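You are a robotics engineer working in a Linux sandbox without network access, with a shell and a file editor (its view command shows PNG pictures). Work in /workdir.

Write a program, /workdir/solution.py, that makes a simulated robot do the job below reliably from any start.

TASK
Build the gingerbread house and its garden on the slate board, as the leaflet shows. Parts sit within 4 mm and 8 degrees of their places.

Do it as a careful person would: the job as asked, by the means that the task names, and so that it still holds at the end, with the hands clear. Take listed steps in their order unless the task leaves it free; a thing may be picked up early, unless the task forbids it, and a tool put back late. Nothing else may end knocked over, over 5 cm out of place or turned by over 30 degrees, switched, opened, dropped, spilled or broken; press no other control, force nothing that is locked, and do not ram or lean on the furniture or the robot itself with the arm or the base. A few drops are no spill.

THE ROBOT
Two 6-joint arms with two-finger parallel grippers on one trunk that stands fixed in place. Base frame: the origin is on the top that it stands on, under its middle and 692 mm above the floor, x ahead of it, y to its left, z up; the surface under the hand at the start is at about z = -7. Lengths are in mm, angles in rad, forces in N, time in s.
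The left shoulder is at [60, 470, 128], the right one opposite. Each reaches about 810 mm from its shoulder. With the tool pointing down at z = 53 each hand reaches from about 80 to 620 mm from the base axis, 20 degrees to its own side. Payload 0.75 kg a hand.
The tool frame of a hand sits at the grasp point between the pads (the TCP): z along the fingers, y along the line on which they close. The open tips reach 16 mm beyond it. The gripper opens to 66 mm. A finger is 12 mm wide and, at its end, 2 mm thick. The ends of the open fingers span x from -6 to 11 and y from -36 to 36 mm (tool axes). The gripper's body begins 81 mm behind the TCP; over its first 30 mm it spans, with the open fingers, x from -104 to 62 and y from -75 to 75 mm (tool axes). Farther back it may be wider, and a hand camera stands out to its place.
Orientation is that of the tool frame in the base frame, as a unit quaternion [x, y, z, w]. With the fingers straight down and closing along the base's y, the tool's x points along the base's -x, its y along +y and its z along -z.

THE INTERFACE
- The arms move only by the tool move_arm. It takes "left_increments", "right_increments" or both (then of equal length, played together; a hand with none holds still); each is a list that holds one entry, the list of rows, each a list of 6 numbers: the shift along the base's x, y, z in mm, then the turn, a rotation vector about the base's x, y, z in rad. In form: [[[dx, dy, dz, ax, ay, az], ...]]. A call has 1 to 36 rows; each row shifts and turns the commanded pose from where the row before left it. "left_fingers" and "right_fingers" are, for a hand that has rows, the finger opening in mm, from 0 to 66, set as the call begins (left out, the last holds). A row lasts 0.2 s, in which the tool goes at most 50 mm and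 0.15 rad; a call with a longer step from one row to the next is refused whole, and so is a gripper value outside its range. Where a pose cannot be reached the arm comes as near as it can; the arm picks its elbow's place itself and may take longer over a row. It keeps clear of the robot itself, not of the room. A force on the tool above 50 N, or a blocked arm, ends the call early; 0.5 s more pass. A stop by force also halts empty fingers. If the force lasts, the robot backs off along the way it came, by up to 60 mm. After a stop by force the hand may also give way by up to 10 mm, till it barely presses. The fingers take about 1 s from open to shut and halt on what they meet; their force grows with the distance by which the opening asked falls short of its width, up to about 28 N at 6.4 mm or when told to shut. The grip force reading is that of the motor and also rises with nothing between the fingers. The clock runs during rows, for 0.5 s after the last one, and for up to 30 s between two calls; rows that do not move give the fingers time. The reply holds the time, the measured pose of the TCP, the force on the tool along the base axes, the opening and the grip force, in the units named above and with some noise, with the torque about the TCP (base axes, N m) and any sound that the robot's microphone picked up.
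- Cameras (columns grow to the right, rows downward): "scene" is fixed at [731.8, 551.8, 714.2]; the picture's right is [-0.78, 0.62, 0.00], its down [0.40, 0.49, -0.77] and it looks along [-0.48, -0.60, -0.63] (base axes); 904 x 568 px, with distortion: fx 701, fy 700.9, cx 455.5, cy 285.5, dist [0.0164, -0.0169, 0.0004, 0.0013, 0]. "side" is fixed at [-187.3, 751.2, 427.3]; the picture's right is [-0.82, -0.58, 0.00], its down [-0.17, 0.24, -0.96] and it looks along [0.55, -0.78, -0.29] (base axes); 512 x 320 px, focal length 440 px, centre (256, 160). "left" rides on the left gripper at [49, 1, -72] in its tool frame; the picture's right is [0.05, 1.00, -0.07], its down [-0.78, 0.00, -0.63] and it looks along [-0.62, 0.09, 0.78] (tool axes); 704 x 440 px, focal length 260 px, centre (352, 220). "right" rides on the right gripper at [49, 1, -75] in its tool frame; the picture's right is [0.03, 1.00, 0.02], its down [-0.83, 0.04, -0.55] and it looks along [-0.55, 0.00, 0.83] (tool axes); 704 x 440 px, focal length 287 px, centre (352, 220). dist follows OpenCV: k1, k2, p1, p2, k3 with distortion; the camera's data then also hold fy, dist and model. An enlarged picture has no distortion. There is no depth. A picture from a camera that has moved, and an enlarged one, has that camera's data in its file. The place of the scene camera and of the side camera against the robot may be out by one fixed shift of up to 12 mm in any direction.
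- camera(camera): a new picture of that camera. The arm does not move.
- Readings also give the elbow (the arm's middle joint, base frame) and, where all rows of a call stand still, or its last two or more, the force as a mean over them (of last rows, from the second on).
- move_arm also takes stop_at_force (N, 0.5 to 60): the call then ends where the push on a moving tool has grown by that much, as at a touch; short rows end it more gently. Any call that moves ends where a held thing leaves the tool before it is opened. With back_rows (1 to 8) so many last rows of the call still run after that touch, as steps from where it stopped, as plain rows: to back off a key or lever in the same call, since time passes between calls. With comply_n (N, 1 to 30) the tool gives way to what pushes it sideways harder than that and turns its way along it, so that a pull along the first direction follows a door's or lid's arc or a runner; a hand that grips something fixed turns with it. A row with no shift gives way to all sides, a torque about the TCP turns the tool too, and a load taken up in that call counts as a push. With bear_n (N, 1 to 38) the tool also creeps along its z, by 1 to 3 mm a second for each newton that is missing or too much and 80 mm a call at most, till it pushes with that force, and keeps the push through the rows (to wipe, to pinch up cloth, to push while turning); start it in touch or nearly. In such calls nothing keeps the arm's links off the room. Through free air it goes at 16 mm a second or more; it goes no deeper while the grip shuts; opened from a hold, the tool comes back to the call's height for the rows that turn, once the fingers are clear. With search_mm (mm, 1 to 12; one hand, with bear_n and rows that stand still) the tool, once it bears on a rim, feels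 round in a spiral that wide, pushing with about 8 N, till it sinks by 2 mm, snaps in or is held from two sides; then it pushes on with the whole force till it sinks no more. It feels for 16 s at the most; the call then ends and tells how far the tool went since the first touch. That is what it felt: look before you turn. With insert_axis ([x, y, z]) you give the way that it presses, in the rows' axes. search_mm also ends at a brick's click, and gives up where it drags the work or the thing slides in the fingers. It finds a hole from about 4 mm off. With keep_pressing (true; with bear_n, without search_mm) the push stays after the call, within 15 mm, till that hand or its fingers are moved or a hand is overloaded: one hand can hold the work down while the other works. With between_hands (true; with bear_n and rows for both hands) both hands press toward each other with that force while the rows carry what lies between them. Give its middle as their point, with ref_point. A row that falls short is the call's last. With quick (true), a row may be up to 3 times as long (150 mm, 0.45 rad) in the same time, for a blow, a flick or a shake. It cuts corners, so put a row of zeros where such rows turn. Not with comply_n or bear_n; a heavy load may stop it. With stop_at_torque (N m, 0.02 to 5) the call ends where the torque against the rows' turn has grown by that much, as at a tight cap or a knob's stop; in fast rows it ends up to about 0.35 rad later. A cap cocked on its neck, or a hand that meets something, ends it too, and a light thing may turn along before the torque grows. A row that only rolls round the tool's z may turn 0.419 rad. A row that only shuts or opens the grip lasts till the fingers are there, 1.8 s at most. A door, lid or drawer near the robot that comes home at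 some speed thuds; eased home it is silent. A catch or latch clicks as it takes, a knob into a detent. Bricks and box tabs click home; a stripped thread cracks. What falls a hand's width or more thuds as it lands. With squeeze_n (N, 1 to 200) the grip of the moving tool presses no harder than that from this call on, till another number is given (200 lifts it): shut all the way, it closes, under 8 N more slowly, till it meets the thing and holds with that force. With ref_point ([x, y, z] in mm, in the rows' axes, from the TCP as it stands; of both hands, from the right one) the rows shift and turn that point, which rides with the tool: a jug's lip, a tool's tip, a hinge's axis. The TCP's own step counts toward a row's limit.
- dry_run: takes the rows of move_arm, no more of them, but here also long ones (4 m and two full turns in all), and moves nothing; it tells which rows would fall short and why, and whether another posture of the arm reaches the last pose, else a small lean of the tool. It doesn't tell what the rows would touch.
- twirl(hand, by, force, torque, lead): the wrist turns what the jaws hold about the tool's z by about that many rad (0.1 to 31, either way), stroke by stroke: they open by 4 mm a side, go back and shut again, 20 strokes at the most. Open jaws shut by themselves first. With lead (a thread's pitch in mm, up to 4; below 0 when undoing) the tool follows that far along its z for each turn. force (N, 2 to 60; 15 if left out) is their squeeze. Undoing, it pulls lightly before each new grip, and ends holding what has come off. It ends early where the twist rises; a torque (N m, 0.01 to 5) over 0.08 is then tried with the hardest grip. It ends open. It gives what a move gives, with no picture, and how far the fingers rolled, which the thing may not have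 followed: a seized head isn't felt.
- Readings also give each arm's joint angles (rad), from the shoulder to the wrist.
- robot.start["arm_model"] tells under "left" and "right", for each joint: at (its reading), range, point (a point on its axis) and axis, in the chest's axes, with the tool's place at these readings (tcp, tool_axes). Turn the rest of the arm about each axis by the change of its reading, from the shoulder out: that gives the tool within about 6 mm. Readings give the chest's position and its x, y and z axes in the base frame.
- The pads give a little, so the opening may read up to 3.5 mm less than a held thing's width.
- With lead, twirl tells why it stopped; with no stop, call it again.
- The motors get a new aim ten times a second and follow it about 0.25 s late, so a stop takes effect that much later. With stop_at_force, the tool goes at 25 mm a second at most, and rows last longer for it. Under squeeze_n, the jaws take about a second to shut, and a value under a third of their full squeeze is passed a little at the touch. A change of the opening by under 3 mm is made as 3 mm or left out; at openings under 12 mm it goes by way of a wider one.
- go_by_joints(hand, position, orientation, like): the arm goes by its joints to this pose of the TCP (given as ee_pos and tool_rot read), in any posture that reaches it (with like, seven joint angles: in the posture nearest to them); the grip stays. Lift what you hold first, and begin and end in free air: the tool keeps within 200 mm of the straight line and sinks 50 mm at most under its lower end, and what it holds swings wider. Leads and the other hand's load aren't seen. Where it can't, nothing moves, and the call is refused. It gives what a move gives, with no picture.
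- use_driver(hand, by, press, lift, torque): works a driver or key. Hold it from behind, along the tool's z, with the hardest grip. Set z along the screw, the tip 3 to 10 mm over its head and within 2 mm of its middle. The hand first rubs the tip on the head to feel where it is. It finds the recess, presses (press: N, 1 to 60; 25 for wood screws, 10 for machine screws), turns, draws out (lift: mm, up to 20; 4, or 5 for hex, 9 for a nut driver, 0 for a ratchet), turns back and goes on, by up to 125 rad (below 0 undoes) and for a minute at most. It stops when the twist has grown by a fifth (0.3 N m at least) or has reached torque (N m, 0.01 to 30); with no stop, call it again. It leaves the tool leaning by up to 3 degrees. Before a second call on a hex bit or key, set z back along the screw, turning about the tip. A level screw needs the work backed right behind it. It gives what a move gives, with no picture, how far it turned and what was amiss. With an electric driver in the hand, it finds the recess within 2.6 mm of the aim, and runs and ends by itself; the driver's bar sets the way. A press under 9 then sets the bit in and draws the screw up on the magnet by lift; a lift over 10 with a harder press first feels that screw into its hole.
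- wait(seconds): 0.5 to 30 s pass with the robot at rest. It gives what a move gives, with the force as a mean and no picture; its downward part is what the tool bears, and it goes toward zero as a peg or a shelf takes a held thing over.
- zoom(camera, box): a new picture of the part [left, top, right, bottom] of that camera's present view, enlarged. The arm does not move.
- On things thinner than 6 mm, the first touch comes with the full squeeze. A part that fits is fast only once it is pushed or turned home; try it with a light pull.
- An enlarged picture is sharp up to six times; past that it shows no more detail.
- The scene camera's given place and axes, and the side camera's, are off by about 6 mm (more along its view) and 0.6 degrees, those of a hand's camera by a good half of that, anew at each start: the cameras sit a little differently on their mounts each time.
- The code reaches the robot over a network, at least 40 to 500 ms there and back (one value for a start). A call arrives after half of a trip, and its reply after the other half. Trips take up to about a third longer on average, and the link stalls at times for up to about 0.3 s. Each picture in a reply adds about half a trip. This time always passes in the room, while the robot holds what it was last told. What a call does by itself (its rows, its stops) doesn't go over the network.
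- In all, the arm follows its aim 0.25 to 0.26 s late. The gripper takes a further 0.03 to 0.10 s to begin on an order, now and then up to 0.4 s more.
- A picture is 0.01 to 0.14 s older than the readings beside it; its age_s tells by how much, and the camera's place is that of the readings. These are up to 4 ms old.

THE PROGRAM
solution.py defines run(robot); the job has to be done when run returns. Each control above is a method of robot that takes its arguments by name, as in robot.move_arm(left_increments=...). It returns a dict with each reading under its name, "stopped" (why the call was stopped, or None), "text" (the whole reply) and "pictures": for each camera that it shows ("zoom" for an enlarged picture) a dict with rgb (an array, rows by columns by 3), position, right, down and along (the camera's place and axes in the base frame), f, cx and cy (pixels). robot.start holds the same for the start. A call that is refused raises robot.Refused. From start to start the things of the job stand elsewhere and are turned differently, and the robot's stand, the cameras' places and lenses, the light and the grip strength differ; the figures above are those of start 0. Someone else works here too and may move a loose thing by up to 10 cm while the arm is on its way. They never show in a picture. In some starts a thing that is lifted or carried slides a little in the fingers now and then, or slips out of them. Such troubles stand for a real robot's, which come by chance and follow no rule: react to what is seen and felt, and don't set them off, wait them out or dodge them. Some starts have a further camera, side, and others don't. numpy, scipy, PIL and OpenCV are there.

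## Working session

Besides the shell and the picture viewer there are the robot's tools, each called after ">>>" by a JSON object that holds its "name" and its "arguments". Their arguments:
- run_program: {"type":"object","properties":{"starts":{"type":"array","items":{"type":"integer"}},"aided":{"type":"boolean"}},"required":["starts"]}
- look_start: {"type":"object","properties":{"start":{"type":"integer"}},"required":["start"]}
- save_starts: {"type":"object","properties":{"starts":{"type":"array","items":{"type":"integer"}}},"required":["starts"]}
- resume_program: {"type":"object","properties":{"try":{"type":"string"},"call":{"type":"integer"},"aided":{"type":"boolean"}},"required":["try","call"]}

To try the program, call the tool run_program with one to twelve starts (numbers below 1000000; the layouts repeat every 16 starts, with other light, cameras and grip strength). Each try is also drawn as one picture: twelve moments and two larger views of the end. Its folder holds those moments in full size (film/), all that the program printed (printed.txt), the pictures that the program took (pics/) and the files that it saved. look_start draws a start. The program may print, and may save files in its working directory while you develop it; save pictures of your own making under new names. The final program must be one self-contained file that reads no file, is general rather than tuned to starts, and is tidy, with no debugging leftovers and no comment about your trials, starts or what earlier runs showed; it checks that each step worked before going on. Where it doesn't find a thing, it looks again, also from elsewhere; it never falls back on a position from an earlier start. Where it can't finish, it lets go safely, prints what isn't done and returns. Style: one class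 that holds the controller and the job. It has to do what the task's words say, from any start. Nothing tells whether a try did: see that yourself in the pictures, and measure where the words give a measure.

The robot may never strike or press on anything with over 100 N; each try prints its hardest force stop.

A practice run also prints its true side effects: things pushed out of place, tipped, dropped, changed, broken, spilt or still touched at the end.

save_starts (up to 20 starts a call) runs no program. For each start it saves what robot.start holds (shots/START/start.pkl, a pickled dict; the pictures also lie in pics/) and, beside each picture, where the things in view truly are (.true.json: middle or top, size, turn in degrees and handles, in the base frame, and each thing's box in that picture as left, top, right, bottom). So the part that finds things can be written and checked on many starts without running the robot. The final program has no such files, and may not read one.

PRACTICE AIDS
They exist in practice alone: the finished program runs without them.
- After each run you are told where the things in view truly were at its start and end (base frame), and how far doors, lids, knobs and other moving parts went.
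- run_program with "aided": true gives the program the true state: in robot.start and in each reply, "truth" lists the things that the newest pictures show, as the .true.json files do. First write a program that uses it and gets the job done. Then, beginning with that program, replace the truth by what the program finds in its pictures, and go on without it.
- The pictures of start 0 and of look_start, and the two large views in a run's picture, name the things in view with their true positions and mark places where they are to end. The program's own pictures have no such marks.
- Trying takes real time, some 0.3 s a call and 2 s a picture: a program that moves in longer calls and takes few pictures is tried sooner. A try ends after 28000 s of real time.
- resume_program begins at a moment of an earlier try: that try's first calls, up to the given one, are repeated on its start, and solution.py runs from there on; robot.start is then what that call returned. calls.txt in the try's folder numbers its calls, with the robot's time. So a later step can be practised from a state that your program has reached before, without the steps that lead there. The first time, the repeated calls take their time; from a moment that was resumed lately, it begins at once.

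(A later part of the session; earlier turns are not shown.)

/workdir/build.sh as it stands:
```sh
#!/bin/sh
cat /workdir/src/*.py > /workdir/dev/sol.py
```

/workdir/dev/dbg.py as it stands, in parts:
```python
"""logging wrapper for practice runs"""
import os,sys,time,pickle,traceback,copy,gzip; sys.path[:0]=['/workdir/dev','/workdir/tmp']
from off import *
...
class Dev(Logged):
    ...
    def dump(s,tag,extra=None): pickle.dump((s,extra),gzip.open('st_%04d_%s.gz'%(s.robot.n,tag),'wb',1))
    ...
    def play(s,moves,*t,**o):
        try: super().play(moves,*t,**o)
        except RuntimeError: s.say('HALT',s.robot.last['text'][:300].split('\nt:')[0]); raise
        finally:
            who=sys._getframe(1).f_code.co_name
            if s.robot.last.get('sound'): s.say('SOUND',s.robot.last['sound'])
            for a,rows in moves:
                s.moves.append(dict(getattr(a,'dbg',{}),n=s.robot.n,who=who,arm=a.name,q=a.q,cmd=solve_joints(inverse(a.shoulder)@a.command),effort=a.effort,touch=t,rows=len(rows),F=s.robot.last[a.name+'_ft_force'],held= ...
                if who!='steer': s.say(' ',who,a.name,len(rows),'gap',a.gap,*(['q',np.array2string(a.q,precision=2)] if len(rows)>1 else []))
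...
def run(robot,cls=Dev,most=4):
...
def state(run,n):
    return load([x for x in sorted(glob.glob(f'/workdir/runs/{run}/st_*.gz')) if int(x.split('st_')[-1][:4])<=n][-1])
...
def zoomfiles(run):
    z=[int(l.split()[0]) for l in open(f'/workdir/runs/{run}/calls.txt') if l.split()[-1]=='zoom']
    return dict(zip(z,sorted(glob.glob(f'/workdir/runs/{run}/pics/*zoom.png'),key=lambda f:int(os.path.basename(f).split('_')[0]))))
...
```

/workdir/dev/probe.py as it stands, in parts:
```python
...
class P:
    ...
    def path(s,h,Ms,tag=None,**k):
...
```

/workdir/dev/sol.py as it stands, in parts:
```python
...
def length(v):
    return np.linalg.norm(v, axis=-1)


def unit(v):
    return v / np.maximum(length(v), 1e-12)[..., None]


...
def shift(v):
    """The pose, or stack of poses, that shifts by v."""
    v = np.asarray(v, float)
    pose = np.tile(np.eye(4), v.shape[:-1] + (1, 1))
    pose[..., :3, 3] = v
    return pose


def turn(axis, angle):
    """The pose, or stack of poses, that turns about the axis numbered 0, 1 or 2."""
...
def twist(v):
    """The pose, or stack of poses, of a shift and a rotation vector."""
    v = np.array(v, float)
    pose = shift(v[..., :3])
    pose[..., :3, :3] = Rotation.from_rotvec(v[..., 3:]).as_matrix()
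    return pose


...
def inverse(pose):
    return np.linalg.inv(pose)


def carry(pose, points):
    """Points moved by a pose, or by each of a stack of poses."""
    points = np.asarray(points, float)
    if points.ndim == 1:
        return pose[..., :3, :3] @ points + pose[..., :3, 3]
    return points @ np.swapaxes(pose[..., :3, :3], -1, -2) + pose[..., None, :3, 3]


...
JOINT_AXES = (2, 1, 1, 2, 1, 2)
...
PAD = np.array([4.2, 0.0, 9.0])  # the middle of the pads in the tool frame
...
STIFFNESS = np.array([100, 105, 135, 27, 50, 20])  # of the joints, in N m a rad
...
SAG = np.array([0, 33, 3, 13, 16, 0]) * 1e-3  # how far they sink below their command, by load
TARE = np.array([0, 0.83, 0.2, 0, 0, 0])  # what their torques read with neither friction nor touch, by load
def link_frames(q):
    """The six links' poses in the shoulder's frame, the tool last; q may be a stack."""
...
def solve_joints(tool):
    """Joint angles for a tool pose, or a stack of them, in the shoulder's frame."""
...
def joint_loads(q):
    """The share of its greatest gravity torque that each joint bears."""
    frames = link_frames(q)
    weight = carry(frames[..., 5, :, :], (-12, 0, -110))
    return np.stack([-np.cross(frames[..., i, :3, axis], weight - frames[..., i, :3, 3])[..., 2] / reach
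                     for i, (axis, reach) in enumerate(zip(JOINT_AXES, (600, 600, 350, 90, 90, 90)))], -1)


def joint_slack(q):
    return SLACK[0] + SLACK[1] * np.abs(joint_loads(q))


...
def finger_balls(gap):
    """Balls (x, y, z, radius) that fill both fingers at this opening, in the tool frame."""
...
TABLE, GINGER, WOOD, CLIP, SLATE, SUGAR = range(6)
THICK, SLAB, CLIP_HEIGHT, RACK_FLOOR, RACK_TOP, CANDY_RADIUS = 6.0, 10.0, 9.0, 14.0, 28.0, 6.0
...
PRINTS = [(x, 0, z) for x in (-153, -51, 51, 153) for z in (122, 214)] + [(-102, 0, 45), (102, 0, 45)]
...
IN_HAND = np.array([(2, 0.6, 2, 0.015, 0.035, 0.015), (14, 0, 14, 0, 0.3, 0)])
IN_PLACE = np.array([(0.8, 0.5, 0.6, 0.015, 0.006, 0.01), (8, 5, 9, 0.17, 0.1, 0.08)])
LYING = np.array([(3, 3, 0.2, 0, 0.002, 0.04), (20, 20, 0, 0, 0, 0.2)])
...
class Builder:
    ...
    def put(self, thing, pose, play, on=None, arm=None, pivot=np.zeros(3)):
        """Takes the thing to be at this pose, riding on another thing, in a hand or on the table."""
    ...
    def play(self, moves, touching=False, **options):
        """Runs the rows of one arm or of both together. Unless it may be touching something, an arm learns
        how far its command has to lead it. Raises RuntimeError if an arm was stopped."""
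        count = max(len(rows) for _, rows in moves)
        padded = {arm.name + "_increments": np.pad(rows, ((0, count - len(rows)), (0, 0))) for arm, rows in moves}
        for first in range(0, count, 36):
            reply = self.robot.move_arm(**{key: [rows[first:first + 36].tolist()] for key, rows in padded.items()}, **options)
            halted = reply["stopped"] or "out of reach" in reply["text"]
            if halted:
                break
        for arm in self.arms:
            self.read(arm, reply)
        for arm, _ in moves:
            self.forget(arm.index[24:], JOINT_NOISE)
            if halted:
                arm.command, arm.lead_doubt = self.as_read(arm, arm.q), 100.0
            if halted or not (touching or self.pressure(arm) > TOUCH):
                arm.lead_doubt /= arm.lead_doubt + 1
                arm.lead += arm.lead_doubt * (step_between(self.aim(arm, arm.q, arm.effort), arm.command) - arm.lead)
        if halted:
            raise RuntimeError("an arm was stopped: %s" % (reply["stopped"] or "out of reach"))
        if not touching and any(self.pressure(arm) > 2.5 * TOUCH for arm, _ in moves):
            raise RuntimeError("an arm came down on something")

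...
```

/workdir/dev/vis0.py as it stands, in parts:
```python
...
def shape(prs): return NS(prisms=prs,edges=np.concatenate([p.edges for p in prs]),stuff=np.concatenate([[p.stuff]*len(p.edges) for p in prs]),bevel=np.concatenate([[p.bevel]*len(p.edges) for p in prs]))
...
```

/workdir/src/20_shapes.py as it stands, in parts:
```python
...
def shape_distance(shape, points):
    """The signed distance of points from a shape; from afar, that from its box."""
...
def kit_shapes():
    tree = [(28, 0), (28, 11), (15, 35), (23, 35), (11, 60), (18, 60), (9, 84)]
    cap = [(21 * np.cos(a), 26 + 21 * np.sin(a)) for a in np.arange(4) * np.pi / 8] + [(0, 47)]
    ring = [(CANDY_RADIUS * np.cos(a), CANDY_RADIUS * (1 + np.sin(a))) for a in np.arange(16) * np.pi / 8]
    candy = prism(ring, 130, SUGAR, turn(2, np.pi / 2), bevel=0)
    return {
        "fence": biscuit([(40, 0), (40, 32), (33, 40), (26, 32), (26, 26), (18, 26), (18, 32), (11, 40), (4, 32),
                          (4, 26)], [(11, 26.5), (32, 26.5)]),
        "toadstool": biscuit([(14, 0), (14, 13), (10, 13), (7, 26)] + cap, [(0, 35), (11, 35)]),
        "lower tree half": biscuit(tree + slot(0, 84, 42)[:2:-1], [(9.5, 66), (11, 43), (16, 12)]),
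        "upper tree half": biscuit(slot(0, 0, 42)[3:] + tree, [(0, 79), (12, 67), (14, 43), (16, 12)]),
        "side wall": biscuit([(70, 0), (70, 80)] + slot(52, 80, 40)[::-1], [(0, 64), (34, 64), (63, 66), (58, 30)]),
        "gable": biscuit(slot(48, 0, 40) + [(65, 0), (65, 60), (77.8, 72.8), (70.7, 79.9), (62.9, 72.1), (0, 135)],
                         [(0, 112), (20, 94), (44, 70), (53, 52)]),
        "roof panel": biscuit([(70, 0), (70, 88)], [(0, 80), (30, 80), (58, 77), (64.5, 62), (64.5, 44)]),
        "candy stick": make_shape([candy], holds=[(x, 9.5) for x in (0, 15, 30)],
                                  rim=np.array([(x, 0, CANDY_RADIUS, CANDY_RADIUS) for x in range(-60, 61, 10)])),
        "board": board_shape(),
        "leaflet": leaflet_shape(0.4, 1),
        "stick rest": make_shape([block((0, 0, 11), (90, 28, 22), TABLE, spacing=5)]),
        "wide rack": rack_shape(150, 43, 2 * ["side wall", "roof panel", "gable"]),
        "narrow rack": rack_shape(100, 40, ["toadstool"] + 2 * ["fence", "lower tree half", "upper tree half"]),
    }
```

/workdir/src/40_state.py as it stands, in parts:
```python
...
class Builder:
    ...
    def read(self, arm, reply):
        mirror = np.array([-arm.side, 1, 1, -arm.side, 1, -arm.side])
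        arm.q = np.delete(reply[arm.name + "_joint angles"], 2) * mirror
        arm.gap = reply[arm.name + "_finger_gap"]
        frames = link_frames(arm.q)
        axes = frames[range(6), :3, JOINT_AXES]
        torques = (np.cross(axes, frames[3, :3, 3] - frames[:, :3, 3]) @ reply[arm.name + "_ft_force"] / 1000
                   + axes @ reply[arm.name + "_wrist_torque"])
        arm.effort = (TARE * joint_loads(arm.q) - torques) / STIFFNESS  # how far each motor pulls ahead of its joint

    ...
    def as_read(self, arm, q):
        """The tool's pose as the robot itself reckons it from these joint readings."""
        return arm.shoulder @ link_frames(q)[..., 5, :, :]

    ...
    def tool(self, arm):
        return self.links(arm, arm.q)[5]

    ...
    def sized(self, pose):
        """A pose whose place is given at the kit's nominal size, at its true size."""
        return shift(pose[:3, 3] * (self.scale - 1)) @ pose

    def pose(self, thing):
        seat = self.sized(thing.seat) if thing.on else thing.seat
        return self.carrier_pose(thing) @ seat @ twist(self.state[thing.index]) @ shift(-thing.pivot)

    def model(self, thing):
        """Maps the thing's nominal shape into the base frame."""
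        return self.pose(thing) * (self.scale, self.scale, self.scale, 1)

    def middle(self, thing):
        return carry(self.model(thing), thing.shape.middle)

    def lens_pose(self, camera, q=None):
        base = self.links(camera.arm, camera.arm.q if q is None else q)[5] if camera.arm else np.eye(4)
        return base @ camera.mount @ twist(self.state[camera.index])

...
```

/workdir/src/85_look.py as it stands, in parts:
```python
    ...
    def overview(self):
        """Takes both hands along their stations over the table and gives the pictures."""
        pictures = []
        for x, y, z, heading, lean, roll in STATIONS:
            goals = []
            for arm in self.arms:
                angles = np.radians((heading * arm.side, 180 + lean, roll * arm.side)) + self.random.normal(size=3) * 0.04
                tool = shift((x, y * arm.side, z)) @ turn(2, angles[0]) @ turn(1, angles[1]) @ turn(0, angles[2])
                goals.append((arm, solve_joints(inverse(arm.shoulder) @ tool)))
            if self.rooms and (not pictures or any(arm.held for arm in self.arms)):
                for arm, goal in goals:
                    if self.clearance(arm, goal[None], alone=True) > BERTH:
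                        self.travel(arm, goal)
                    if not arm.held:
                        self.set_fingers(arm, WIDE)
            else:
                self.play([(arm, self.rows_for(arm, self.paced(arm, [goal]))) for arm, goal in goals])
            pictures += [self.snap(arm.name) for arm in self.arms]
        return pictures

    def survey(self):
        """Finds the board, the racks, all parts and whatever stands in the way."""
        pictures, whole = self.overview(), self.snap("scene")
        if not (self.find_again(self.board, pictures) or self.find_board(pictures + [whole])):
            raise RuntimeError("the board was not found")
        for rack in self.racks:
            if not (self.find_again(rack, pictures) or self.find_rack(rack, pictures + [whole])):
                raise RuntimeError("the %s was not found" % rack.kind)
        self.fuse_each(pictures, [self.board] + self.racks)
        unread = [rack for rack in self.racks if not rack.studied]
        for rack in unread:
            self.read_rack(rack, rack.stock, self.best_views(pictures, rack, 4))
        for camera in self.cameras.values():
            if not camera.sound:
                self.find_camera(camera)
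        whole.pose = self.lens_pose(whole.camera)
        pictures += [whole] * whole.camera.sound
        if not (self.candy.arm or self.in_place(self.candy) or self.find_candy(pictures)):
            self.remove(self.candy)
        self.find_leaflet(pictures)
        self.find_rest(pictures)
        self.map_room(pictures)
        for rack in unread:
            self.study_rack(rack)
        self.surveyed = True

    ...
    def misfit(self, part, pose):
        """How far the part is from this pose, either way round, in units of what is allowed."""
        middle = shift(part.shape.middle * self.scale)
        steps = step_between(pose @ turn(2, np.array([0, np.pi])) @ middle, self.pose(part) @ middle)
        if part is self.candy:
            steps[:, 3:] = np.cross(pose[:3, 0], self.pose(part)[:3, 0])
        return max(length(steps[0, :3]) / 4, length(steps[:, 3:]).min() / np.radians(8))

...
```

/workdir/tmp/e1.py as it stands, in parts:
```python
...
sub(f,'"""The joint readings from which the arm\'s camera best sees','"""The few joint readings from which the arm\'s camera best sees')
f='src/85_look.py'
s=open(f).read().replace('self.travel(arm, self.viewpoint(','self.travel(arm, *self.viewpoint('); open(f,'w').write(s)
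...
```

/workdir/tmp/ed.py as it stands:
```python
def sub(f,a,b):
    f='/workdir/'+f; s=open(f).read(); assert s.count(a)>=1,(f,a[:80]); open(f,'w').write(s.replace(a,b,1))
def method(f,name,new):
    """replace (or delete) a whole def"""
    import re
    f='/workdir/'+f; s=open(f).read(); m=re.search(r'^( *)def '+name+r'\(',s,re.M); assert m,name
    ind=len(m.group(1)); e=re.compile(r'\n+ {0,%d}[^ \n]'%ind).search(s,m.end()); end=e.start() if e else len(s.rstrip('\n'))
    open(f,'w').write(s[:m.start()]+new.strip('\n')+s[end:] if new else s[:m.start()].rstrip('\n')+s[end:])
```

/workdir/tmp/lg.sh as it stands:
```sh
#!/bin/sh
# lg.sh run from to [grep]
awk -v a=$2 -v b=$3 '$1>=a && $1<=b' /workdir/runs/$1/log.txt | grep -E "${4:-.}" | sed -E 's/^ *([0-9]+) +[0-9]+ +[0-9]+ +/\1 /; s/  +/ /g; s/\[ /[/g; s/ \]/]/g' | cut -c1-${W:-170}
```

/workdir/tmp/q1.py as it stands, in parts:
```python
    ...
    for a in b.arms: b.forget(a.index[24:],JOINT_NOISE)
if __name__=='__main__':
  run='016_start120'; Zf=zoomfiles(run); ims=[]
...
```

```bash
cd /workdir && rm -rf runs/019_* && PYTHONPATH=tmp python3 - <<'E'
from ed import *
sub('src/85_look.py','''        whole.pose = self.lens_pose(whole.camera)
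        pictures += [whole] * whole.camera.sound
''','''        if whole.camera.sound:
            whole.pose = self.lens_pose(whole.camera)
            pictures.append(whole)
''')
E
cat > dev/fake.py <<'E'
"""kinematic stand-in for the robot, drawn from a saved state: tests control flow offline.  usage: fake.py run [n_state] [hook]"""
import sys; sys.path[:0]=['/workdir/dev','/workdir/tmp']
from dbg import *
import dbg
COL={TABLE:(200,195,185),GINGER:(160,88,25),WOOD:(195,145,85),CLIP:(225,222,215),SLATE:(40,40,42),SUGAR:(235,228,220)}
def faces(shape):
    if not hasattr(shape,'faces'):
        shape.faces=[]
        for s in shape.solids:
            F=inverse(s.back)
            if s.field is None: P=np.array([(s.low[0],s.low[2]),(s.high[0],s.low[2]),(s.high[0],s.high[2]),(s.low[0],s.high[2])])
            else:
                E=s.edges@s.back[:3,:3].T; E[:,0]+=s.back[:3,3]; E=E[E[:,3,1]<-.9]; L=E[np.r_[True,length(np.diff(E[:,1],axis=0))>1e-6]]
                P=np.array([np.linalg.solve([a[2,::2],c[2,::2]],[a[2]@a[0],c[2]@c[0]]) for a,c in zip(np.roll(L,1,0),L) if abs(np.cross(a[2],c[2])[1])>1e-6])
            A,B=(np.insert(P,1,y,axis=1) for y in (s.low[1],s.high[1]))
            fs=[(A,-Y),(B,Y)]+[(np.array([A[i-1],A[i],B[i],B[i-1]]),np.cross(Y,unit(A[i]-A[i-1]))) for i in range(len(A))]
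            shape.faces+=[(carry(F,v),F[:3,:3]@n,s.stuff) for v,n in fs]
    return shape.faces
class Fake:
    class Refused(Exception): pass
    def __init__(s,W,hook=None):
        s.W=W; s.t=0; s.n=0; s.hook=hook; s.rng=np.random.default_rng(1); s.stop=None; os.makedirs('pics',exist_ok=True); s.calls=open('calls.txt','w')
        for t in W.things:
            if t.kind in('board','wide rack','narrow rack'): W.state[t.index[2:5]]=0
        for a in W.arms:
            a.cmd=shift((340,190*a.side,260))@turn(1,np.pi); a.q=solve_joints(inverse(a.shoulder)@a.cmd); a.gap=66.; s.follow(a); W.state[a.index[24:]]=0
        s.start=s.reply(); s.start['pictures']={}
        for k,c in W.cameras.items():
            p=W.as_read(c.arm,c.arm.q)@c.mount if c.arm else W.lens_pose(c)@twist((4,-5,6,.008,-.009,.005))
            s.start['pictures'][k]=dict(rgb=np.zeros((c.size[1],c.size[0],3)),f=c.f,cx=c.centre[0],cy=c.centre[1],position=p[:3,3],right=p[:3,0],down=p[:3,1],along=p[:3,2])
    def follow(s,a):
        c=solve_joints(inverse(a.shoulder)@a.cmd); c=c+SAG*joint_loads(c); k=joint_slack(c); a.q=np.clip(a.q,c-k,c+k); a.eff=c-a.q
    def reply(s):
        r=dict(t=s.t,stopped=s.stop,text=s.stop or ''); s.stop=None
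        for a in s.W.arms:
            F=link_frames(a.q); ax=F[range(6),:3,JOINT_AXES]; w=np.linalg.solve(np.c_[np.cross(ax,F[3,:3,3]-F[:,:3,3])/1000,ax],TARE*joint_loads(a.q)-a.eff*STIFFNESS)
            r.update({a.name+'_joint angles':np.insert(a.q*np.array([-a.side,1,1,-a.side,1,-a.side]),2,0),a.name+'_finger_gap':a.gap,a.name+'_ft_force':w[:3],a.name+'_wrist_torque':w[3:]})
        return r
    def drop(s,p):
        W=s.W; sites=[(pl.on,W.site(pl)) for pl in W.places if pl.kind==p.kind]+[(r,W.pose(r)@W.sized(shift((0,y,RACK_FLOOR)))) for r in W.racks for y in r.shape.slots]
        for on,site in sites:
            d=(inverse(site)@W.pose(p))[:3,3]
            if length(d[:2])<4 and d[2]<24: return W.put(p,site,IN_PLACE,on=on)
        m=W.middle(p); x=W.pose(p)[:3,0]; print('fake: dropped',p.kind,m); z=W.table+SLAB*W.scale*(np.abs(carry(inverse(W.model(W.board)),m))[:2]<(150,125)).all()
        W.put(p,shift((m[0],m[1],z+p.shape.high[1]*W.scale))@turn(2,np.arctan2(x[1],x[0]))@turn(0,0 if p is W.candy else np.pi/2)@shift(-p.shape.middle*W.scale),LYING)
    def tick(s,name):
        s.n+=1; print(s.n,s.t,'s',name,file=s.calls,flush=True)
        if s.hook: s.hook(s)
    def move_arm(s,**k):
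        W=s.W; s.tick('move_arm')
        for a in W.arms:
            rows=k.get(a.name+'_increments'); g=k.get(a.name+'_fingers')
            if rows is None: continue
            rows=np.array(rows[0]); assert np.isfinite(rows).all() and len(rows)<=36 and length(rows[:,:3]).max()<=50 and length(rows[:,3:]).max()<=.15
            if g is not None:
                a.gap=float(g)
                if g and a.held: s.drop(a.held)
                for p in W.parts if g==0 else ():
                    at=carry(inverse(W.model(p))@W.tool(a),PAD)
                    if abs(at[1])<8 and shape_distance(p.shape,at[None]*(1,0,1))<3: W.put(p,W.pose(p)@shift(Y*at[1]),IN_HAND,arm=a); a.gap=2*p.shape.high[1]*W.scale-.5
            for r in rows: a.cmd=shift(a.cmd[:3,3])@twist(r)@shift(-a.cmd[:3,3])@a.cmd; s.follow(a)
            s.t+=.7+.2*len(rows)
            if s.stop: a.cmd=W.as_read(a,a.q); s.follow(a)
        return s.reply()
    def zoom(s,camera,box):
        W=s.W; s.tick('zoom'); c=W.cameras[camera]; k=c.size[0]/(box[2]-box[0]); f=c.f*k; ctr=(c.centre-box[:2])*k; pose=W.lens_pose(c); back=inverse(pose); w,h=c.size
        im=np.full((h,w,3),(190,180,172),np.float32); zb=np.full((h,w),1e9); xs,ys=(np.arange(w)+.5-ctr[0])/f,(np.arange(h)+.5-ctr[1])/f
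        for t in W.things:
            M=back@W.model(t)
            for v,n,stuff in faces(t.shape):
                v=carry(M,v); n=unit(M[:3,:3]@n)
                if n@v[0]>=0 or v[:,2].max()<10: continue
                if v[:,2].min()<10: v=np.array([x for p,q in zip(v,np.roll(v,-1,0)) for x in [p]*int(p[2]>=10)+([p+(q-p)*(10-p[2])/(q[2]-p[2])] if (p[2]<10)!=(q[2]<10) else [])])
                px=v[:,:2]/v[:,2:]*f+ctr-.5; x0,y0=np.clip(px.min(0)-1,0,c.size).astype(int); x1,y1=np.clip(px.max(0)+2,0,c.size).astype(int)
                if x1<=x0 or y1<=y0: continue
                m=np.zeros(((y1-y0)*3,(x1-x0)*3),np.uint8); cv2.fillPoly(m,[np.round(((px-(x0,y0))*3+1)*16).astype(np.int32)],255,8,4); m=cv2.resize(m,(x1-x0,y1-y0),interpolation=cv2.INTER_AREA)
                J,I=np.nonzero(m>150); J+=y0; I+=x0; R=np.c_[xs[I],ys[J],np.ones(len(I))]; z=n@v[0]/(R@n-1e-9); ok=z<zb[J,I]; J,I=J[ok],I[ok]; zb[J,I]=z[ok]
                col=np.tile(COL[WOOD if t is W.rest else stuff],(len(I),1))*(.72+.28*(pose[:3,:3]@n)@(.2,.1,1))
                if t is W.candy: col[(carry(inverse(M),R[ok]*z[ok,None])@(1,.8,0))%16<7]=(200,40,40)
                if t is W.leaflet:
                    L=carry(turn(0,t.fit[4])@inverse(back@W.pose(t)),R[ok]*z[ok,None])/t.fit[5]
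                    for p in PRINTS: col[(np.abs(L-p)<(33,9,20)).all(1)]=(60,50,40)
                im[J,I]=col
        for a in W.arms:
            for x,y,z,r in np.c_[carry(back@W.tool(a),finger_balls(a.gap)[:,:3]),finger_balls(a.gap)[:,3]]:
                if z>3*r:
                    m=np.zeros((h,w),np.uint8); cv2.circle(m,(int(x/z*f+ctr[0]),int(y/z*f+ctr[1])),int(r/z*f),1,-1); J,I=np.nonzero(m); ok=zb[J,I]>z; im[J[ok],I[ok]]=30
        im=(cv2.GaussianBlur(im,(0,0),.7)+s.rng.normal(size=(h,w,1))).clip(0,255).astype(np.uint8); d=dict(f=f,cx=ctr[0],cy=ctr[1],position=[0]*3,right=[0]*3,down=[0]*3,along=[0]*3)
        import json; cv2.imwrite('pics/%03d_zoom.png'%s.n,im[:,:,::-1]); json.dump(d,open('pics/%03d_zoom.json'%s.n,'w'))
        return dict(pictures=dict(zoom=dict(d,rgb=im)))
def play(world,name='fake',hook=None,most=4):
    d='/workdir/runs/f_'+name; os.system(f'rm -rf {d}; mkdir {d}'); os.chdir(d); F=Fake(world,hook); dbg.run(F,most=most); W=F.W
    print(name,'calls',F.n,'off:',[pl.kind for pl in W.places if min(W.misfit(p,W.site(pl)) for p in W.parts if p.kind==pl.kind)>1])
if __name__=='__main__': play(state(sys.argv[1],45),sys.argv[1][-3:])
E
./build.sh; time python3 dev/fake.py 016_start113; tmp/lg.sh f_113 0 999 'SURVEY|PLAN|DONE|TOLD|fuse|read' | cut -c1-150; tail -5 runs/f_113/log.txt
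```

```text
KeyError('smoke ok')
real 29 cpu 30 open 13
113 calls 79 off: ['fence', 'fence', 'lower tree half', 'lower tree half', 'upper tree half', 'upper tree half', 'side wall', 'side wall', 'gable', 'gable', 'roof panel', 'roof panel', 'candy stick']
28 read_rack wide rack 274 ['ga', 'ga', 'ro', 'ro', 'si', 'si']
28 read_rack narrow rack 151 ['up', 'lo', 'up', 'lo', 'to', 'fe', 'fe']
29 fuse sc95 | bo:456/0.96/0.2 wi:132/0.76/0.1 na:318/0.93/0.1 ga:30/1.00/1.2 ro:91/1.00/0.2 ro:144/1.00/0.5 si:165/0.98/0.5 si:164/0.97/0.3 up:106/1.
30 fuse si85 | bo:236/0.95/0.1 wi:48/0.67/0.2 na:225/0.70/0.2 ro:27/0.85/0.2 si:78/0.76/0.3 si:108/0.82/0.4 up:72/0.96/0.3 lo:79/0.96/0.3 up:96/0.96/0
32 fuse le92 | wi:38/0.95/0.5
34 fuse le97 | wi:78/0.99/0.3
34 read_rack wide rack 486 ['ga', 'ga', 'ro', 'ro', 'si', 'si']
36 fuse ri94 | na:159/0.90/0.1 bo:151/0.99/0.1
38 fuse ri83 | na:259/0.79/0.1 bo:151/0.91/0.0
38 read_rack narrow rack 5 ['lo', 'up', 'up', 'lo', 'to', 'fe', 'fe']
40 fuse ri80 | na:216/0.77/0.2 bo:47/0.98/0.2
40 read_rack narrow rack 62 ['up', 'lo', 'up', 'lo', 'to', 'fe', 'fe']
40 SURVEY leaflet 27.4 [23.7 111.3] rest True candy [362.5 -347.7 -0.4] {'scene': np.True_, 'side': np.True_}
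40 PLAN toadstool -> toads 0.7 room 0 r-11,35/-30 end 0 0
42 fuse ri93 | na:71/0.82/0.1 lo:52/0.94/0.3 to:70/0.96/0.3 fe:105/1.00/0.2
45 fuse ri94 | na:31/0.90/0.1 lo:39/0.95/0.1 to:61/0.92/0.2 fe:72/0.99/0.2
58 fuse sc79 ri85 le78 si86 | to*:277/0.98/0.7 bo:809/0.77/0.4
65 fuse sc79 ri81 le77 si84 | to*:276/0.97/0.4 bo:654/0.75/0.2
72 fuse sc78 ri75 le72 si83 | to*:199/0.96/0.4 bo:572/0.73/0.2
79 fuse sc81 ri86 le78 si86 | bo:667/0.77/0.1 to:333/0.97/1.3
79 DONE toadstool [-0.2 0.1 -1.3 0.1 -0.1 -0.2] misfit 0.34
  File "/workdir/dev/dbg.py", line 83, in carry_out
    if os.path.exists('/workdir/dev/SMOKE') and len(s.open_places())<14: raise KeyError('smoke ok')
                                                                         ^^^^^^^^^^^^^^^^^^^^^^^^^^
KeyError: 'smoke ok'

real	0m29.810s
user	0m28.244s
sys	0m1.466s
```

```bash
cd /workdir && rm dev/SMOKE && (python3 dev/fake.py 016_start113 & python3 dev/fake.py 016_start116; wait)
```

```text
690 All parts are in their places.
real 116 cpu 115 open 0
113 calls 690 off: []
702 All parts are in their places.
real 118 cpu 117 open 0
116 calls 702 off: []
```

>>> {"name": "run_program", "arguments": {"starts": [128,130,131,133,134,135,137,138], "aided": true}}

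```text
start 128: the program ran to its end; ended at 1078 s after 870 calls; force stops 0; side effects: none; picture: runs/020_start128/film.png
truly, at the start (base frame, mm): slate board middle [302.0, -55.0, 2.0], turned -90.0 degrees; gingerbread side wall middle [154.0, 290.0, 45.0], turned 91.0 degrees; gingerbread side wall middle [278.0, 291.0, 45.0], turned -89.0 degrees; gingerbread gable middle [237.0, 291.0, 71.0], turned 91.0 degrees; gingerbread gable middle [361.0, 292.0, 71.0], turned 91.0 degrees; gingerbread lower tree half middle [415.0, -312.0, 47.0], turned 96.0 degrees; gingerbread lower tree half middle [454.0, -309.0, 47.0], turned -84.0 degrees; gingerbread upper tree half middle [339.0, -320.0, 47.0], turned 96.0 degrees; gingerbread upper tree half middle [377.0, -316.0, 47.0], turned -84.0 degrees; gingerbread fence middle [223.0, -331.0, 26.0], turned 96.0 degrees; gingerbread fence middle [262.0, -327.0, 26.0], turned 96.0 degrees; gingerbread toadstool middle [300.0, -324.0, 29.0], turned 96.0 degrees; gingerbread roof panel middle [195.0, 290.0, 49.0], turned 91.0 degrees; gingerbread roof panel middle [319.0, 292.0, 49.0], turned -89.0 degrees; candy stick middle [176.0, -188.0, 8.0], turned -159.0 degrees; coconut milk tin middle [478.0, 174.0, 43.0], turned -137.0 degrees
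truly, at the end (base frame, mm): slate board middle [302.0, -55.0, 2.0], turned -90.0 degrees; gingerbread side wall middle [342.0, -9.0, 41.0], turned 0.0 degrees; gingerbread side wall middle [341.0, -101.0, 41.0], turned 180.0 degrees; gingerbread gable middle [391.0, -55.0, 68.0], turned 89.0 degrees; gingerbread gable middle [291.0, -55.0, 68.0], turned 90.0 degrees; gingerbread lower tree half middle [251.0, -160.0, 43.0], turned 90.0 degrees; gingerbread lower tree half middle [253.0, 52.0, 43.0], turned 90.0 degrees; gingerbread upper tree half middle [253.0, 52.0, 43.0], turned 180.0 degrees; gingerbread upper tree half middle [251.0, -161.0, 43.0], turned 180.0 degrees; gingerbread fence middle [198.0, 12.0, 22.0], turned -90.0 degrees; gingerbread fence middle [197.0, -119.0, 22.0], turned 90.0 degrees; gingerbread toadstool middle [243.0, -14.0, 25.0], turned 90.0 degrees; gingerbread roof panel middle [328.0, -13.0, 95.0], turned 23.0 degrees; gingerbread roof panel middle [340.0, -88.0, 104.0], turned 0.0 degrees; candy stick middle [129.0, -53.0, -1.0], turned 91.0 degrees; narrow biscuit rack middle [335.0, -321.0, 6.0], turned -84.0 degrees
466 Trouble: the side wall has been moved
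812 Trouble: no roof panel can be got at
841 Trouble: no roof panel can be got at
870 Trouble: no roof panel can be got at
KeyError('too many troubles')
real 1242 cpu 146 open 2

start 130: the program ran to its end; ended at 993 s after 884 calls; force stops 0; side effects: none; picture: runs/020_start130/film.png
truly, at the start (base frame, mm): slate board middle [335.0, -97.0, 2.0], turned 159.0 degrees; gingerbread side wall middle [262.0, -391.0, 46.0], turned 92.0 degrees; gingerbread side wall middle [304.0, -389.0, 46.0], turned 91.0 degrees; gingerbread gable middle [346.0, -388.0, 73.0], turned 92.0 degrees; gingerbread gable middle [430.0, -385.0, 73.0], turned 92.0 degrees; gingerbread lower tree half middle [423.0, 180.0, 48.0], turned 103.0 degrees; gingerbread lower tree half middle [538.0, 205.0, 48.0], turned -77.0 degrees; gingerbread upper tree half middle [461.0, 188.0, 48.0], turned 103.0 degrees; gingerbread upper tree half middle [500.0, 197.0, 48.0], turned -77.0 degrees; gingerbread fence middle [308.0, 154.0, 26.0], turned 103.0 degrees; gingerbread fence middle [346.0, 163.0, 26.0], turned 103.0 degrees; gingerbread toadstool middle [385.0, 171.0, 30.0], turned 103.0 degrees; gingerbread roof panel middle [472.0, -384.0, 50.0], turned 92.0 degrees; gingerbread roof panel middle [388.0, -387.0, 50.0], turned 92.0 degrees; candy stick middle [64.0, -285.0, -1.0], turned 176.0 degrees; narrow biscuit rack middle [423.0, 180.0, 7.0], turned -77.0 degrees
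truly, at the end (base frame, mm): slate board middle [335.0, -97.0, 2.0], turned 159.0 degrees; gingerbread side wall middle [365.0, -150.0, 42.0], turned -111.0 degrees; gingerbread side wall middle [277.0, -116.0, 42.0], turned 69.0 degrees; gingerbread gable middle [339.0, -85.0, 69.0], turned 158.0 degrees; gingerbread gable middle [302.0, -180.0, 69.0], turned -21.0 degrees; gingerbread lower tree half middle [254.0, -10.0, 44.0], turned 159.0 degrees; gingerbread lower tree half middle [454.0, -88.0, 44.0], turned -21.0 degrees; gingerbread upper tree half middle [254.0, -10.0, 44.0], turned 69.0 degrees; gingerbread upper tree half middle [453.0, -88.0, 44.0], turned -111.0 degrees; gingerbread fence middle [436.0, -22.0, 22.0], turned -21.0 degrees; gingerbread fence middle [311.0, 26.0, 22.0], turned -21.0 degrees; gingerbread toadstool middle [395.0, -55.0, 26.0], turned 158.0 degrees; gingerbread roof panel middle [275.0, -131.0, 97.0], turned -86.0 degrees; gingerbread roof panel middle [352.0, -145.0, 106.0], turned 69.0 degrees; candy stick middle [64.0, -285.0, -1.0], turned 176.0 degrees; wide biscuit rack middle [364.0, -388.0, 7.0], turned -88.0 degrees
540 Trouble: the side wall did not go all the way down
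731 Trouble: no clear way for the right arm
855 Trouble: no roof panel can be got at
884 Trouble: no roof panel can be got at
KeyError('too many troubles')
real 1146 cpu 121 open 2

start 131: the program ran to its end; ended at 265 s after 219 calls; force stops 0; side effects: none; picture: runs/020_start131/film.png
truly, at the start (base frame, mm): slate board middle [233.0, -8.0, 9.0], turned 91.0 degrees; gingerbread side wall middle [158.0, 234.0, 53.0], turned 117.0 degrees; gingerbread side wall middle [196.0, 253.0, 53.0], turned 117.0 degrees; gingerbread gable middle [308.0, 311.0, 80.0], turned 117.0 degrees; gingerbread gable middle [345.0, 331.0, 80.0], turned 117.0 degrees; gingerbread lower tree half middle [333.0, -259.0, 55.0], turned 96.0 degrees; gingerbread lower tree half middle [450.0, -246.0, 55.0], turned 96.0 degrees; gingerbread upper tree half middle [411.0, -250.0, 55.0], turned 96.0 degrees; gingerbread upper tree half middle [372.0, -255.0, 55.0], turned 96.0 degrees; gingerbread fence middle [216.0, -272.0, 33.0], turned 96.0 degrees; gingerbread fence middle [255.0, -268.0, 33.0], turned 96.0 degrees; gingerbread toadstool middle [294.0, -263.0, 36.0], turned 96.0 degrees; gingerbread roof panel middle [233.0, 272.0, 57.0], turned 117.0 degrees; gingerbread roof panel middle [271.0, 292.0, 57.0], turned 117.0 degrees; candy stick middle [278.0, -420.0, 6.0], turned 8.0 degrees; gherkins jar middle [482.0, 69.0, 66.0], turned -136.0 degrees
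truly, at the end (base frame, mm): slate board middle [233.0, -8.0, 9.0], turned 91.0 degrees; gingerbread side wall middle [158.0, 234.0, 53.0], turned 117.0 degrees; gingerbread side wall middle [196.0, 253.0, 53.0], turned 117.0 degrees; gingerbread gable middle [308.0, 311.0, 80.0], turned 117.0 degrees; gingerbread gable middle [345.0, 331.0, 80.0], turned 117.0 degrees; gingerbread lower tree half middle [286.0, -114.0, 51.0], turned 92.0 degrees; gingerbread lower tree half middle [450.0, -246.0, 55.0], turned 96.0 degrees; gingerbread upper tree half middle [411.0, -250.0, 55.0], turned 96.0 degrees; gingerbread upper tree half middle [372.0, -255.0, 55.0], turned 96.0 degrees; gingerbread fence middle [337.0, 62.0, 29.0], turned -89.0 degrees; gingerbread fence middle [341.0, -72.0, 29.0], turned -89.0 degrees; gingerbread toadstool middle [294.0, -47.0, 33.0], turned 91.0 degrees; gingerbread roof panel middle [233.0, 272.0, 57.0], turned 117.0 degrees; gingerbread roof panel middle [271.0, 292.0, 57.0], turned 117.0 degrees; candy stick middle [278.0, -420.0, 6.0], turned 8.0 degrees; narrow biscuit rack middle [333.0, -259.0, 13.0], turned -84.0 degrees
207 Trouble: no clear way for the right arm
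211 Trouble: no clear way for the right arm
215 Trouble: no clear way for the right arm
219 Trouble: no clear way for the right arm
KeyError('too many troubles')
real 340 cpu 59 open 10

start 133: the program ran to its end; ended at 1137 s after 1205 calls; force stops 0; side effects: none; picture: runs/020_start133/film.png
truly, at the start (base frame, mm): slate board middle [301.0, -78.0, 4.0], turned -73.0 degrees; gingerbread side wall middle [129.0, 252.0, 48.0], turned 80.0 degrees; gingerbread side wall middle [170.0, 245.0, 48.0], turned 80.0 degrees; gingerbread gable middle [294.0, 223.0, 74.0], turned 80.0 degrees; gingerbread gable middle [335.0, 216.0, 74.0], turned 80.0 degrees; gingerbread lower tree half middle [350.0, -330.0, 50.0], turned 95.0 degrees; gingerbread lower tree half middle [466.0, -319.0, 50.0], turned -85.0 degrees; gingerbread upper tree half middle [428.0, -323.0, 50.0], turned 95.0 degrees; gingerbread upper tree half middle [389.0, -326.0, 50.0], turned -85.0 degrees; gingerbread fence middle [234.0, -340.0, 28.0], turned 95.0 degrees; gingerbread fence middle [273.0, -337.0, 28.0], turned 95.0 degrees; gingerbread toadstool middle [311.0, -316.0, 32.0], turned 95.0 degrees; gingerbread roof panel middle [211.0, 238.0, 52.0], turned 80.0 degrees; gingerbread roof panel middle [252.0, 231.0, 52.0], turned 80.0 degrees; candy stick middle [127.0, -272.0, 1.0], turned -8.0 degrees; rooibos box middle [539.0, -30.0, 50.0], turned 121.0 degrees
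truly, at the end (base frame, mm): slate board middle [301.0, -78.0, 4.0], turned -73.0 degrees; gingerbread side wall middle [324.0, -22.0, 44.0], turned 17.0 degrees; gingerbread side wall middle [352.0, -111.0, 44.0], turned 17.0 degrees; gingerbread gable middle [386.0, -52.0, 71.0], turned 107.0 degrees; gingerbread gable middle [289.0, -82.0, 71.0], turned 107.0 degrees; gingerbread lower tree half middle [221.0, 10.0, 46.0], turned -73.0 degrees; gingerbread lower tree half middle [284.0, -195.0, 46.0], turned -73.0 degrees; gingerbread upper tree half middle [284.0, -195.0, 46.0], turned 17.0 degrees; gingerbread upper tree half middle [221.0, 9.0, 46.0], turned 17.0 degrees; gingerbread fence middle [181.0, -46.0, 24.0], turned 107.0 degrees; gingerbread fence middle [220.0, -173.0, 24.0], turned 107.0 degrees; gingerbread toadstool middle [231.0, -57.0, 28.0], turned -73.0 degrees; gingerbread roof panel middle [283.0, 54.0, 8.0], turned -62.0 degrees; gingerbread roof panel middle [348.0, -99.0, 108.0], turned -163.0 degrees; candy stick middle [132.0, -184.0, 1.0], turned -46.0 degrees; hob cream bottle middle [381.0, -458.0, 110.0], turned 82.0 degrees
1052 Trouble: a part that was in its place has shifted
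1144 Trouble: no roof panel can be got at
1176 Trouble: no roof panel can be got at
1205 Trouble: no roof panel can be got at
KeyError('too many troubles')
real 1464 cpu 185 open 2

start 134: the program ran to its end; ended at 905 s after 679 calls; force stops 0; side effects: none; picture: runs/020_start134/film.png
truly, at the start (base frame, mm): slate board middle [233.0, 16.0, -1.0], turned -87.0 degrees; gingerbread side wall middle [230.0, 277.0, 41.0], turned -82.0 degrees; gingerbread side wall middle [270.0, 283.0, 41.0], turned 98.0 degrees; gingerbread gable middle [310.0, 288.0, 67.0], turned 98.0 degrees; gingerbread gable middle [150.0, 266.0, 67.0], turned -82.0 degrees; gingerbread lower tree half middle [309.0, -231.0, 43.0], turned 99.0 degrees; gingerbread lower tree half middle [346.0, -225.0, 43.0], turned 99.0 degrees; gingerbread upper tree half middle [383.0, -218.0, 43.0], turned 99.0 degrees; gingerbread upper tree half middle [420.0, -212.0, 43.0], turned 99.0 degrees; gingerbread fence middle [198.0, -249.0, 22.0], turned 99.0 degrees; gingerbread fence middle [235.0, -243.0, 22.0], turned 99.0 degrees; gingerbread toadstool middle [272.0, -237.0, 25.0], turned 99.0 degrees; gingerbread roof panel middle [351.0, 294.0, 45.0], turned 98.0 degrees; gingerbread roof panel middle [190.0, 272.0, 45.0], turned 98.0 degrees; candy stick middle [306.0, -312.0, -4.0], turned -180.0 degrees; narrow biscuit rack middle [309.0, -231.0, 3.0], turned -81.0 degrees
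truly, at the end (base frame, mm): slate board middle [233.0, 16.0, -1.0], turned -87.0 degrees; gingerbread side wall middle [267.0, 63.0, 37.0], turned -177.0 degrees; gingerbread side wall middle [272.0, -27.0, 37.0], turned 3.0 degrees; gingerbread gable middle [221.0, 16.0, 63.0], turned 93.0 degrees; gingerbread gable middle [319.0, 21.0, 63.0], turned 93.0 degrees; gingerbread lower tree half middle [190.0, -90.0, 39.0], turned 93.0 degrees; gingerbread lower tree half middle [178.0, 116.0, 39.0], turned 93.0 degrees; gingerbread upper tree half middle [190.0, -90.0, 39.0], turned 3.0 degrees; gingerbread upper tree half middle [179.0, 116.0, 39.0], turned -177.0 degrees; gingerbread fence middle [128.0, 74.0, 18.0], turned -87.0 degrees; gingerbread fence middle [135.0, -54.0, 18.0], turned 93.0 degrees; gingerbread toadstool middle [173.0, 53.0, 22.0], turned 93.0 degrees; gingerbread roof panel middle [272.0, -14.0, 99.0], turned -177.0 degrees; gingerbread roof panel middle [268.0, 50.0, 99.0], turned 3.0 degrees; candy stick middle [271.0, 18.0, 133.0], turned -177.0 degrees; wide biscuit rack middle [250.0, 280.0, 3.0], turned -82.0 degrees
679 All parts are in their places.
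real 1031 cpu 113 open 0

start 135: the program ran to its end; ended at 1475 s after 1229 calls; force stops 0; side effects: none; picture: runs/020_start135/film.png
truly, at the start (base frame, mm): slate board middle [298.0, -59.0, 5.0], turned 175.0 degrees; gingerbread side wall middle [273.0, 297.0, 48.0], turned 73.0 degrees; gingerbread side wall middle [390.0, 260.0, 48.0], turned 73.0 degrees; gingerbread gable middle [429.0, 248.0, 74.0], turned 73.0 degrees; gingerbread gable middle [468.0, 236.0, 74.0], turned 73.0 degrees; gingerbread lower tree half middle [450.0, -314.0, 50.0], turned 72.0 degrees; gingerbread lower tree half middle [413.0, -303.0, 50.0], turned 72.0 degrees; gingerbread upper tree half middle [377.0, -291.0, 50.0], turned 72.0 degrees; gingerbread upper tree half middle [486.0, -326.0, 50.0], turned 72.0 degrees; gingerbread fence middle [268.0, -257.0, 29.0], turned 72.0 degrees; gingerbread fence middle [304.0, -268.0, 29.0], turned 72.0 degrees; gingerbread toadstool middle [341.0, -280.0, 32.0], turned 72.0 degrees; gingerbread roof panel middle [351.0, 272.0, 52.0], turned 73.0 degrees; gingerbread roof panel middle [312.0, 285.0, 52.0], turned 73.0 degrees; candy stick middle [143.0, -289.0, 2.0], turned 31.0 degrees; wide biscuit rack middle [370.0, 266.0, 10.0], turned -107.0 degrees
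truly, at the end (base frame, mm): slate board middle [298.0, -59.0, 5.0], turned 175.0 degrees; gingerbread side wall middle [249.0, -92.0, 44.0], turned -95.0 degrees; gingerbread side wall middle [340.0, -100.0, 44.0], turned -95.0 degrees; gingerbread gable middle [299.0, -47.0, 70.0], turned -5.0 degrees; gingerbread gable middle [290.0, -146.0, 70.0], turned 175.0 degrees; gingerbread lower tree half middle [197.0, -1.0, 46.0], turned -5.0 degrees; gingerbread lower tree half middle [407.0, -18.0, 46.0], turned -5.0 degrees; gingerbread upper tree half middle [197.0, -1.0, 46.0], turned 86.0 degrees; gingerbread upper tree half middle [407.0, -18.0, 46.0], turned 85.0 degrees; gingerbread fence middle [372.0, 39.0, 25.0], turned 175.0 degrees; gingerbread fence middle [243.0, 49.0, 25.0], turned 175.0 degrees; gingerbread toadstool middle [343.0, -3.0, 28.0], turned -5.0 degrees; gingerbread roof panel middle [262.0, -88.0, 107.0], turned -95.0 degrees; gingerbread roof panel middle [327.0, -101.0, 107.0], turned -95.0 degrees; candy stick middle [295.0, -96.0, 141.0], turned 85.0 degrees; pepper mill middle [347.0, 458.0, 89.0], turned -110.0 degrees
728 Trouble: the roof panel has been moved
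1229 All parts are in their places.
real 1682 cpu 152 open 0

start 137: the program ran to its end; ended at 744 s after 710 calls; force stops 0; side effects: none; picture: runs/020_start137/film.png
truly, at the start (base frame, mm): slate board middle [256.0, -51.0, 1.0], turned 162.0 degrees; gingerbread side wall middle [319.0, 283.0, 46.0], turned -87.0 degrees; gingerbread side wall middle [276.0, 281.0, 46.0], turned -87.0 degrees; gingerbread gable middle [362.0, 285.0, 73.0], turned 93.0 degrees; gingerbread gable middle [406.0, 287.0, 73.0], turned 93.0 degrees; gingerbread lower tree half middle [590.0, -303.0, 48.0], turned -84.0 degrees; gingerbread lower tree half middle [550.0, -308.0, 48.0], turned -84.0 degrees; gingerbread upper tree half middle [470.0, -316.0, 48.0], turned 96.0 degrees; gingerbread upper tree half middle [510.0, -312.0, 48.0], turned 96.0 degrees; gingerbread fence middle [349.0, -330.0, 26.0], turned 96.0 degrees; gingerbread fence middle [389.0, -325.0, 26.0], turned 96.0 degrees; gingerbread toadstool middle [429.0, -321.0, 29.0], turned 96.0 degrees; gingerbread roof panel middle [189.0, 278.0, 50.0], turned 93.0 degrees; gingerbread roof panel middle [232.0, 279.0, 50.0], turned 93.0 degrees; candy stick middle [296.0, -387.0, -3.0], turned 87.0 degrees; wide biscuit rack middle [297.0, 282.0, 5.0], turned -87.0 degrees
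truly, at the end (base frame, mm): slate board middle [256.0, -51.0, 1.0], turned 162.0 degrees; gingerbread side wall middle [290.0, -104.0, 42.0], turned 72.0 degrees; gingerbread side wall middle [197.0, -75.0, 42.0], turned 72.0 degrees; gingerbread gable middle [228.0, -139.0, 69.0], turned 163.0 degrees; gingerbread gable middle [259.0, -39.0, 69.0], turned 162.0 degrees; gingerbread lower tree half middle [377.0, -34.0, 44.0], turned 162.0 degrees; gingerbread lower tree half middle [166.0, 32.0, 44.0], turned -17.0 degrees; gingerbread upper tree half middle [166.0, 32.0, 44.0], turned 73.0 degrees; gingerbread upper tree half middle [376.0, -34.0, 44.0], turned 72.0 degrees; gingerbread fence middle [353.0, 32.0, 22.0], turned 162.0 degrees; gingerbread fence middle [223.0, 73.0, 22.0], turned -18.0 degrees; gingerbread toadstool middle [315.0, -4.0, 25.0], turned 162.0 degrees; gingerbread roof panel middle [211.0, -78.0, 108.0], turned -108.0 degrees; gingerbread roof panel middle [276.0, -101.0, 108.0], turned -108.0 degrees; candy stick middle [243.0, -89.0, 145.0], turned 72.0 degrees; wide biscuit rack middle [296.0, 282.0, 5.0], turned -87.0 degrees
710 All parts are in their places.
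real 862 cpu 89 open 0

start 138: the program ran to its end; ended at 880 s after 687 calls; force stops 0; side effects: none; picture: runs/020_start138/film.png
truly, at the start (base frame, mm): slate board middle [335.0, -4.0, 0.0], turned -174.0 degrees; gingerbread side wall middle [311.0, -316.0, 47.0], turned 108.0 degrees; gingerbread side wall middle [353.0, -302.0, 47.0], turned -72.0 degrees; gingerbread gable middle [481.0, -262.0, 75.0], turned 108.0 degrees; gingerbread gable middle [523.0, -248.0, 75.0], turned 108.0 degrees; gingerbread lower tree half middle [269.0, 314.0, 49.0], turned 94.0 degrees; gingerbread lower tree half middle [310.0, 317.0, 49.0], turned 94.0 degrees; gingerbread upper tree half middle [352.0, 319.0, 49.0], turned 94.0 degrees; gingerbread upper tree half middle [393.0, 322.0, 49.0], turned 94.0 degrees; gingerbread fence middle [144.0, 306.0, 26.0], turned 94.0 degrees; gingerbread fence middle [186.0, 308.0, 26.0], turned 94.0 degrees; gingerbread toadstool middle [227.0, 311.0, 29.0], turned -84.0 degrees; gingerbread roof panel middle [396.0, -289.0, 51.0], turned 108.0 degrees; gingerbread roof panel middle [438.0, -275.0, 51.0], turned -72.0 degrees; candy stick middle [280.0, -454.0, -3.0], turned 17.0 degrees; narrow biscuit rack middle [269.0, 314.0, 5.0], turned -86.0 degrees
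truly, at the end (base frame, mm): slate board middle [335.0, -4.0, 0.0], turned -174.0 degrees; gingerbread side wall middle [290.0, -50.0, 42.0], turned 96.0 degrees; gingerbread side wall middle [389.0, -41.0, 42.0], turned -84.0 degrees; gingerbread gable middle [344.0, -99.0, 71.0], turned 6.0 degrees; gingerbread gable middle [333.0, 8.0, 71.0], turned 6.0 degrees; gingerbread lower tree half middle [443.0, 61.0, 44.0], turned 6.0 degrees; gingerbread lower tree half middle [216.0, 38.0, 44.0], turned 6.0 degrees; gingerbread upper tree half middle [216.0, 39.0, 44.0], turned 96.0 degrees; gingerbread upper tree half middle [443.0, 60.0, 44.0], turned -84.0 degrees; gingerbread fence middle [393.0, 115.0, 22.0], turned 6.0 degrees; gingerbread fence middle [254.0, 100.0, 22.0], turned 6.0 degrees; gingerbread toadstool middle [372.0, 64.0, 25.0], turned -175.0 degrees; gingerbread roof panel middle [374.0, -42.0, 111.0], turned 96.0 degrees; gingerbread roof panel middle [304.0, -50.0, 111.0], turned -84.0 degrees; candy stick middle [339.0, -44.0, 148.0], turned 96.0 degrees; narrow biscuit rack middle [269.0, 314.0, 5.0], turned -86.0 degrees
687 All parts are in their places.
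real 974 cpu 90 open 0
```

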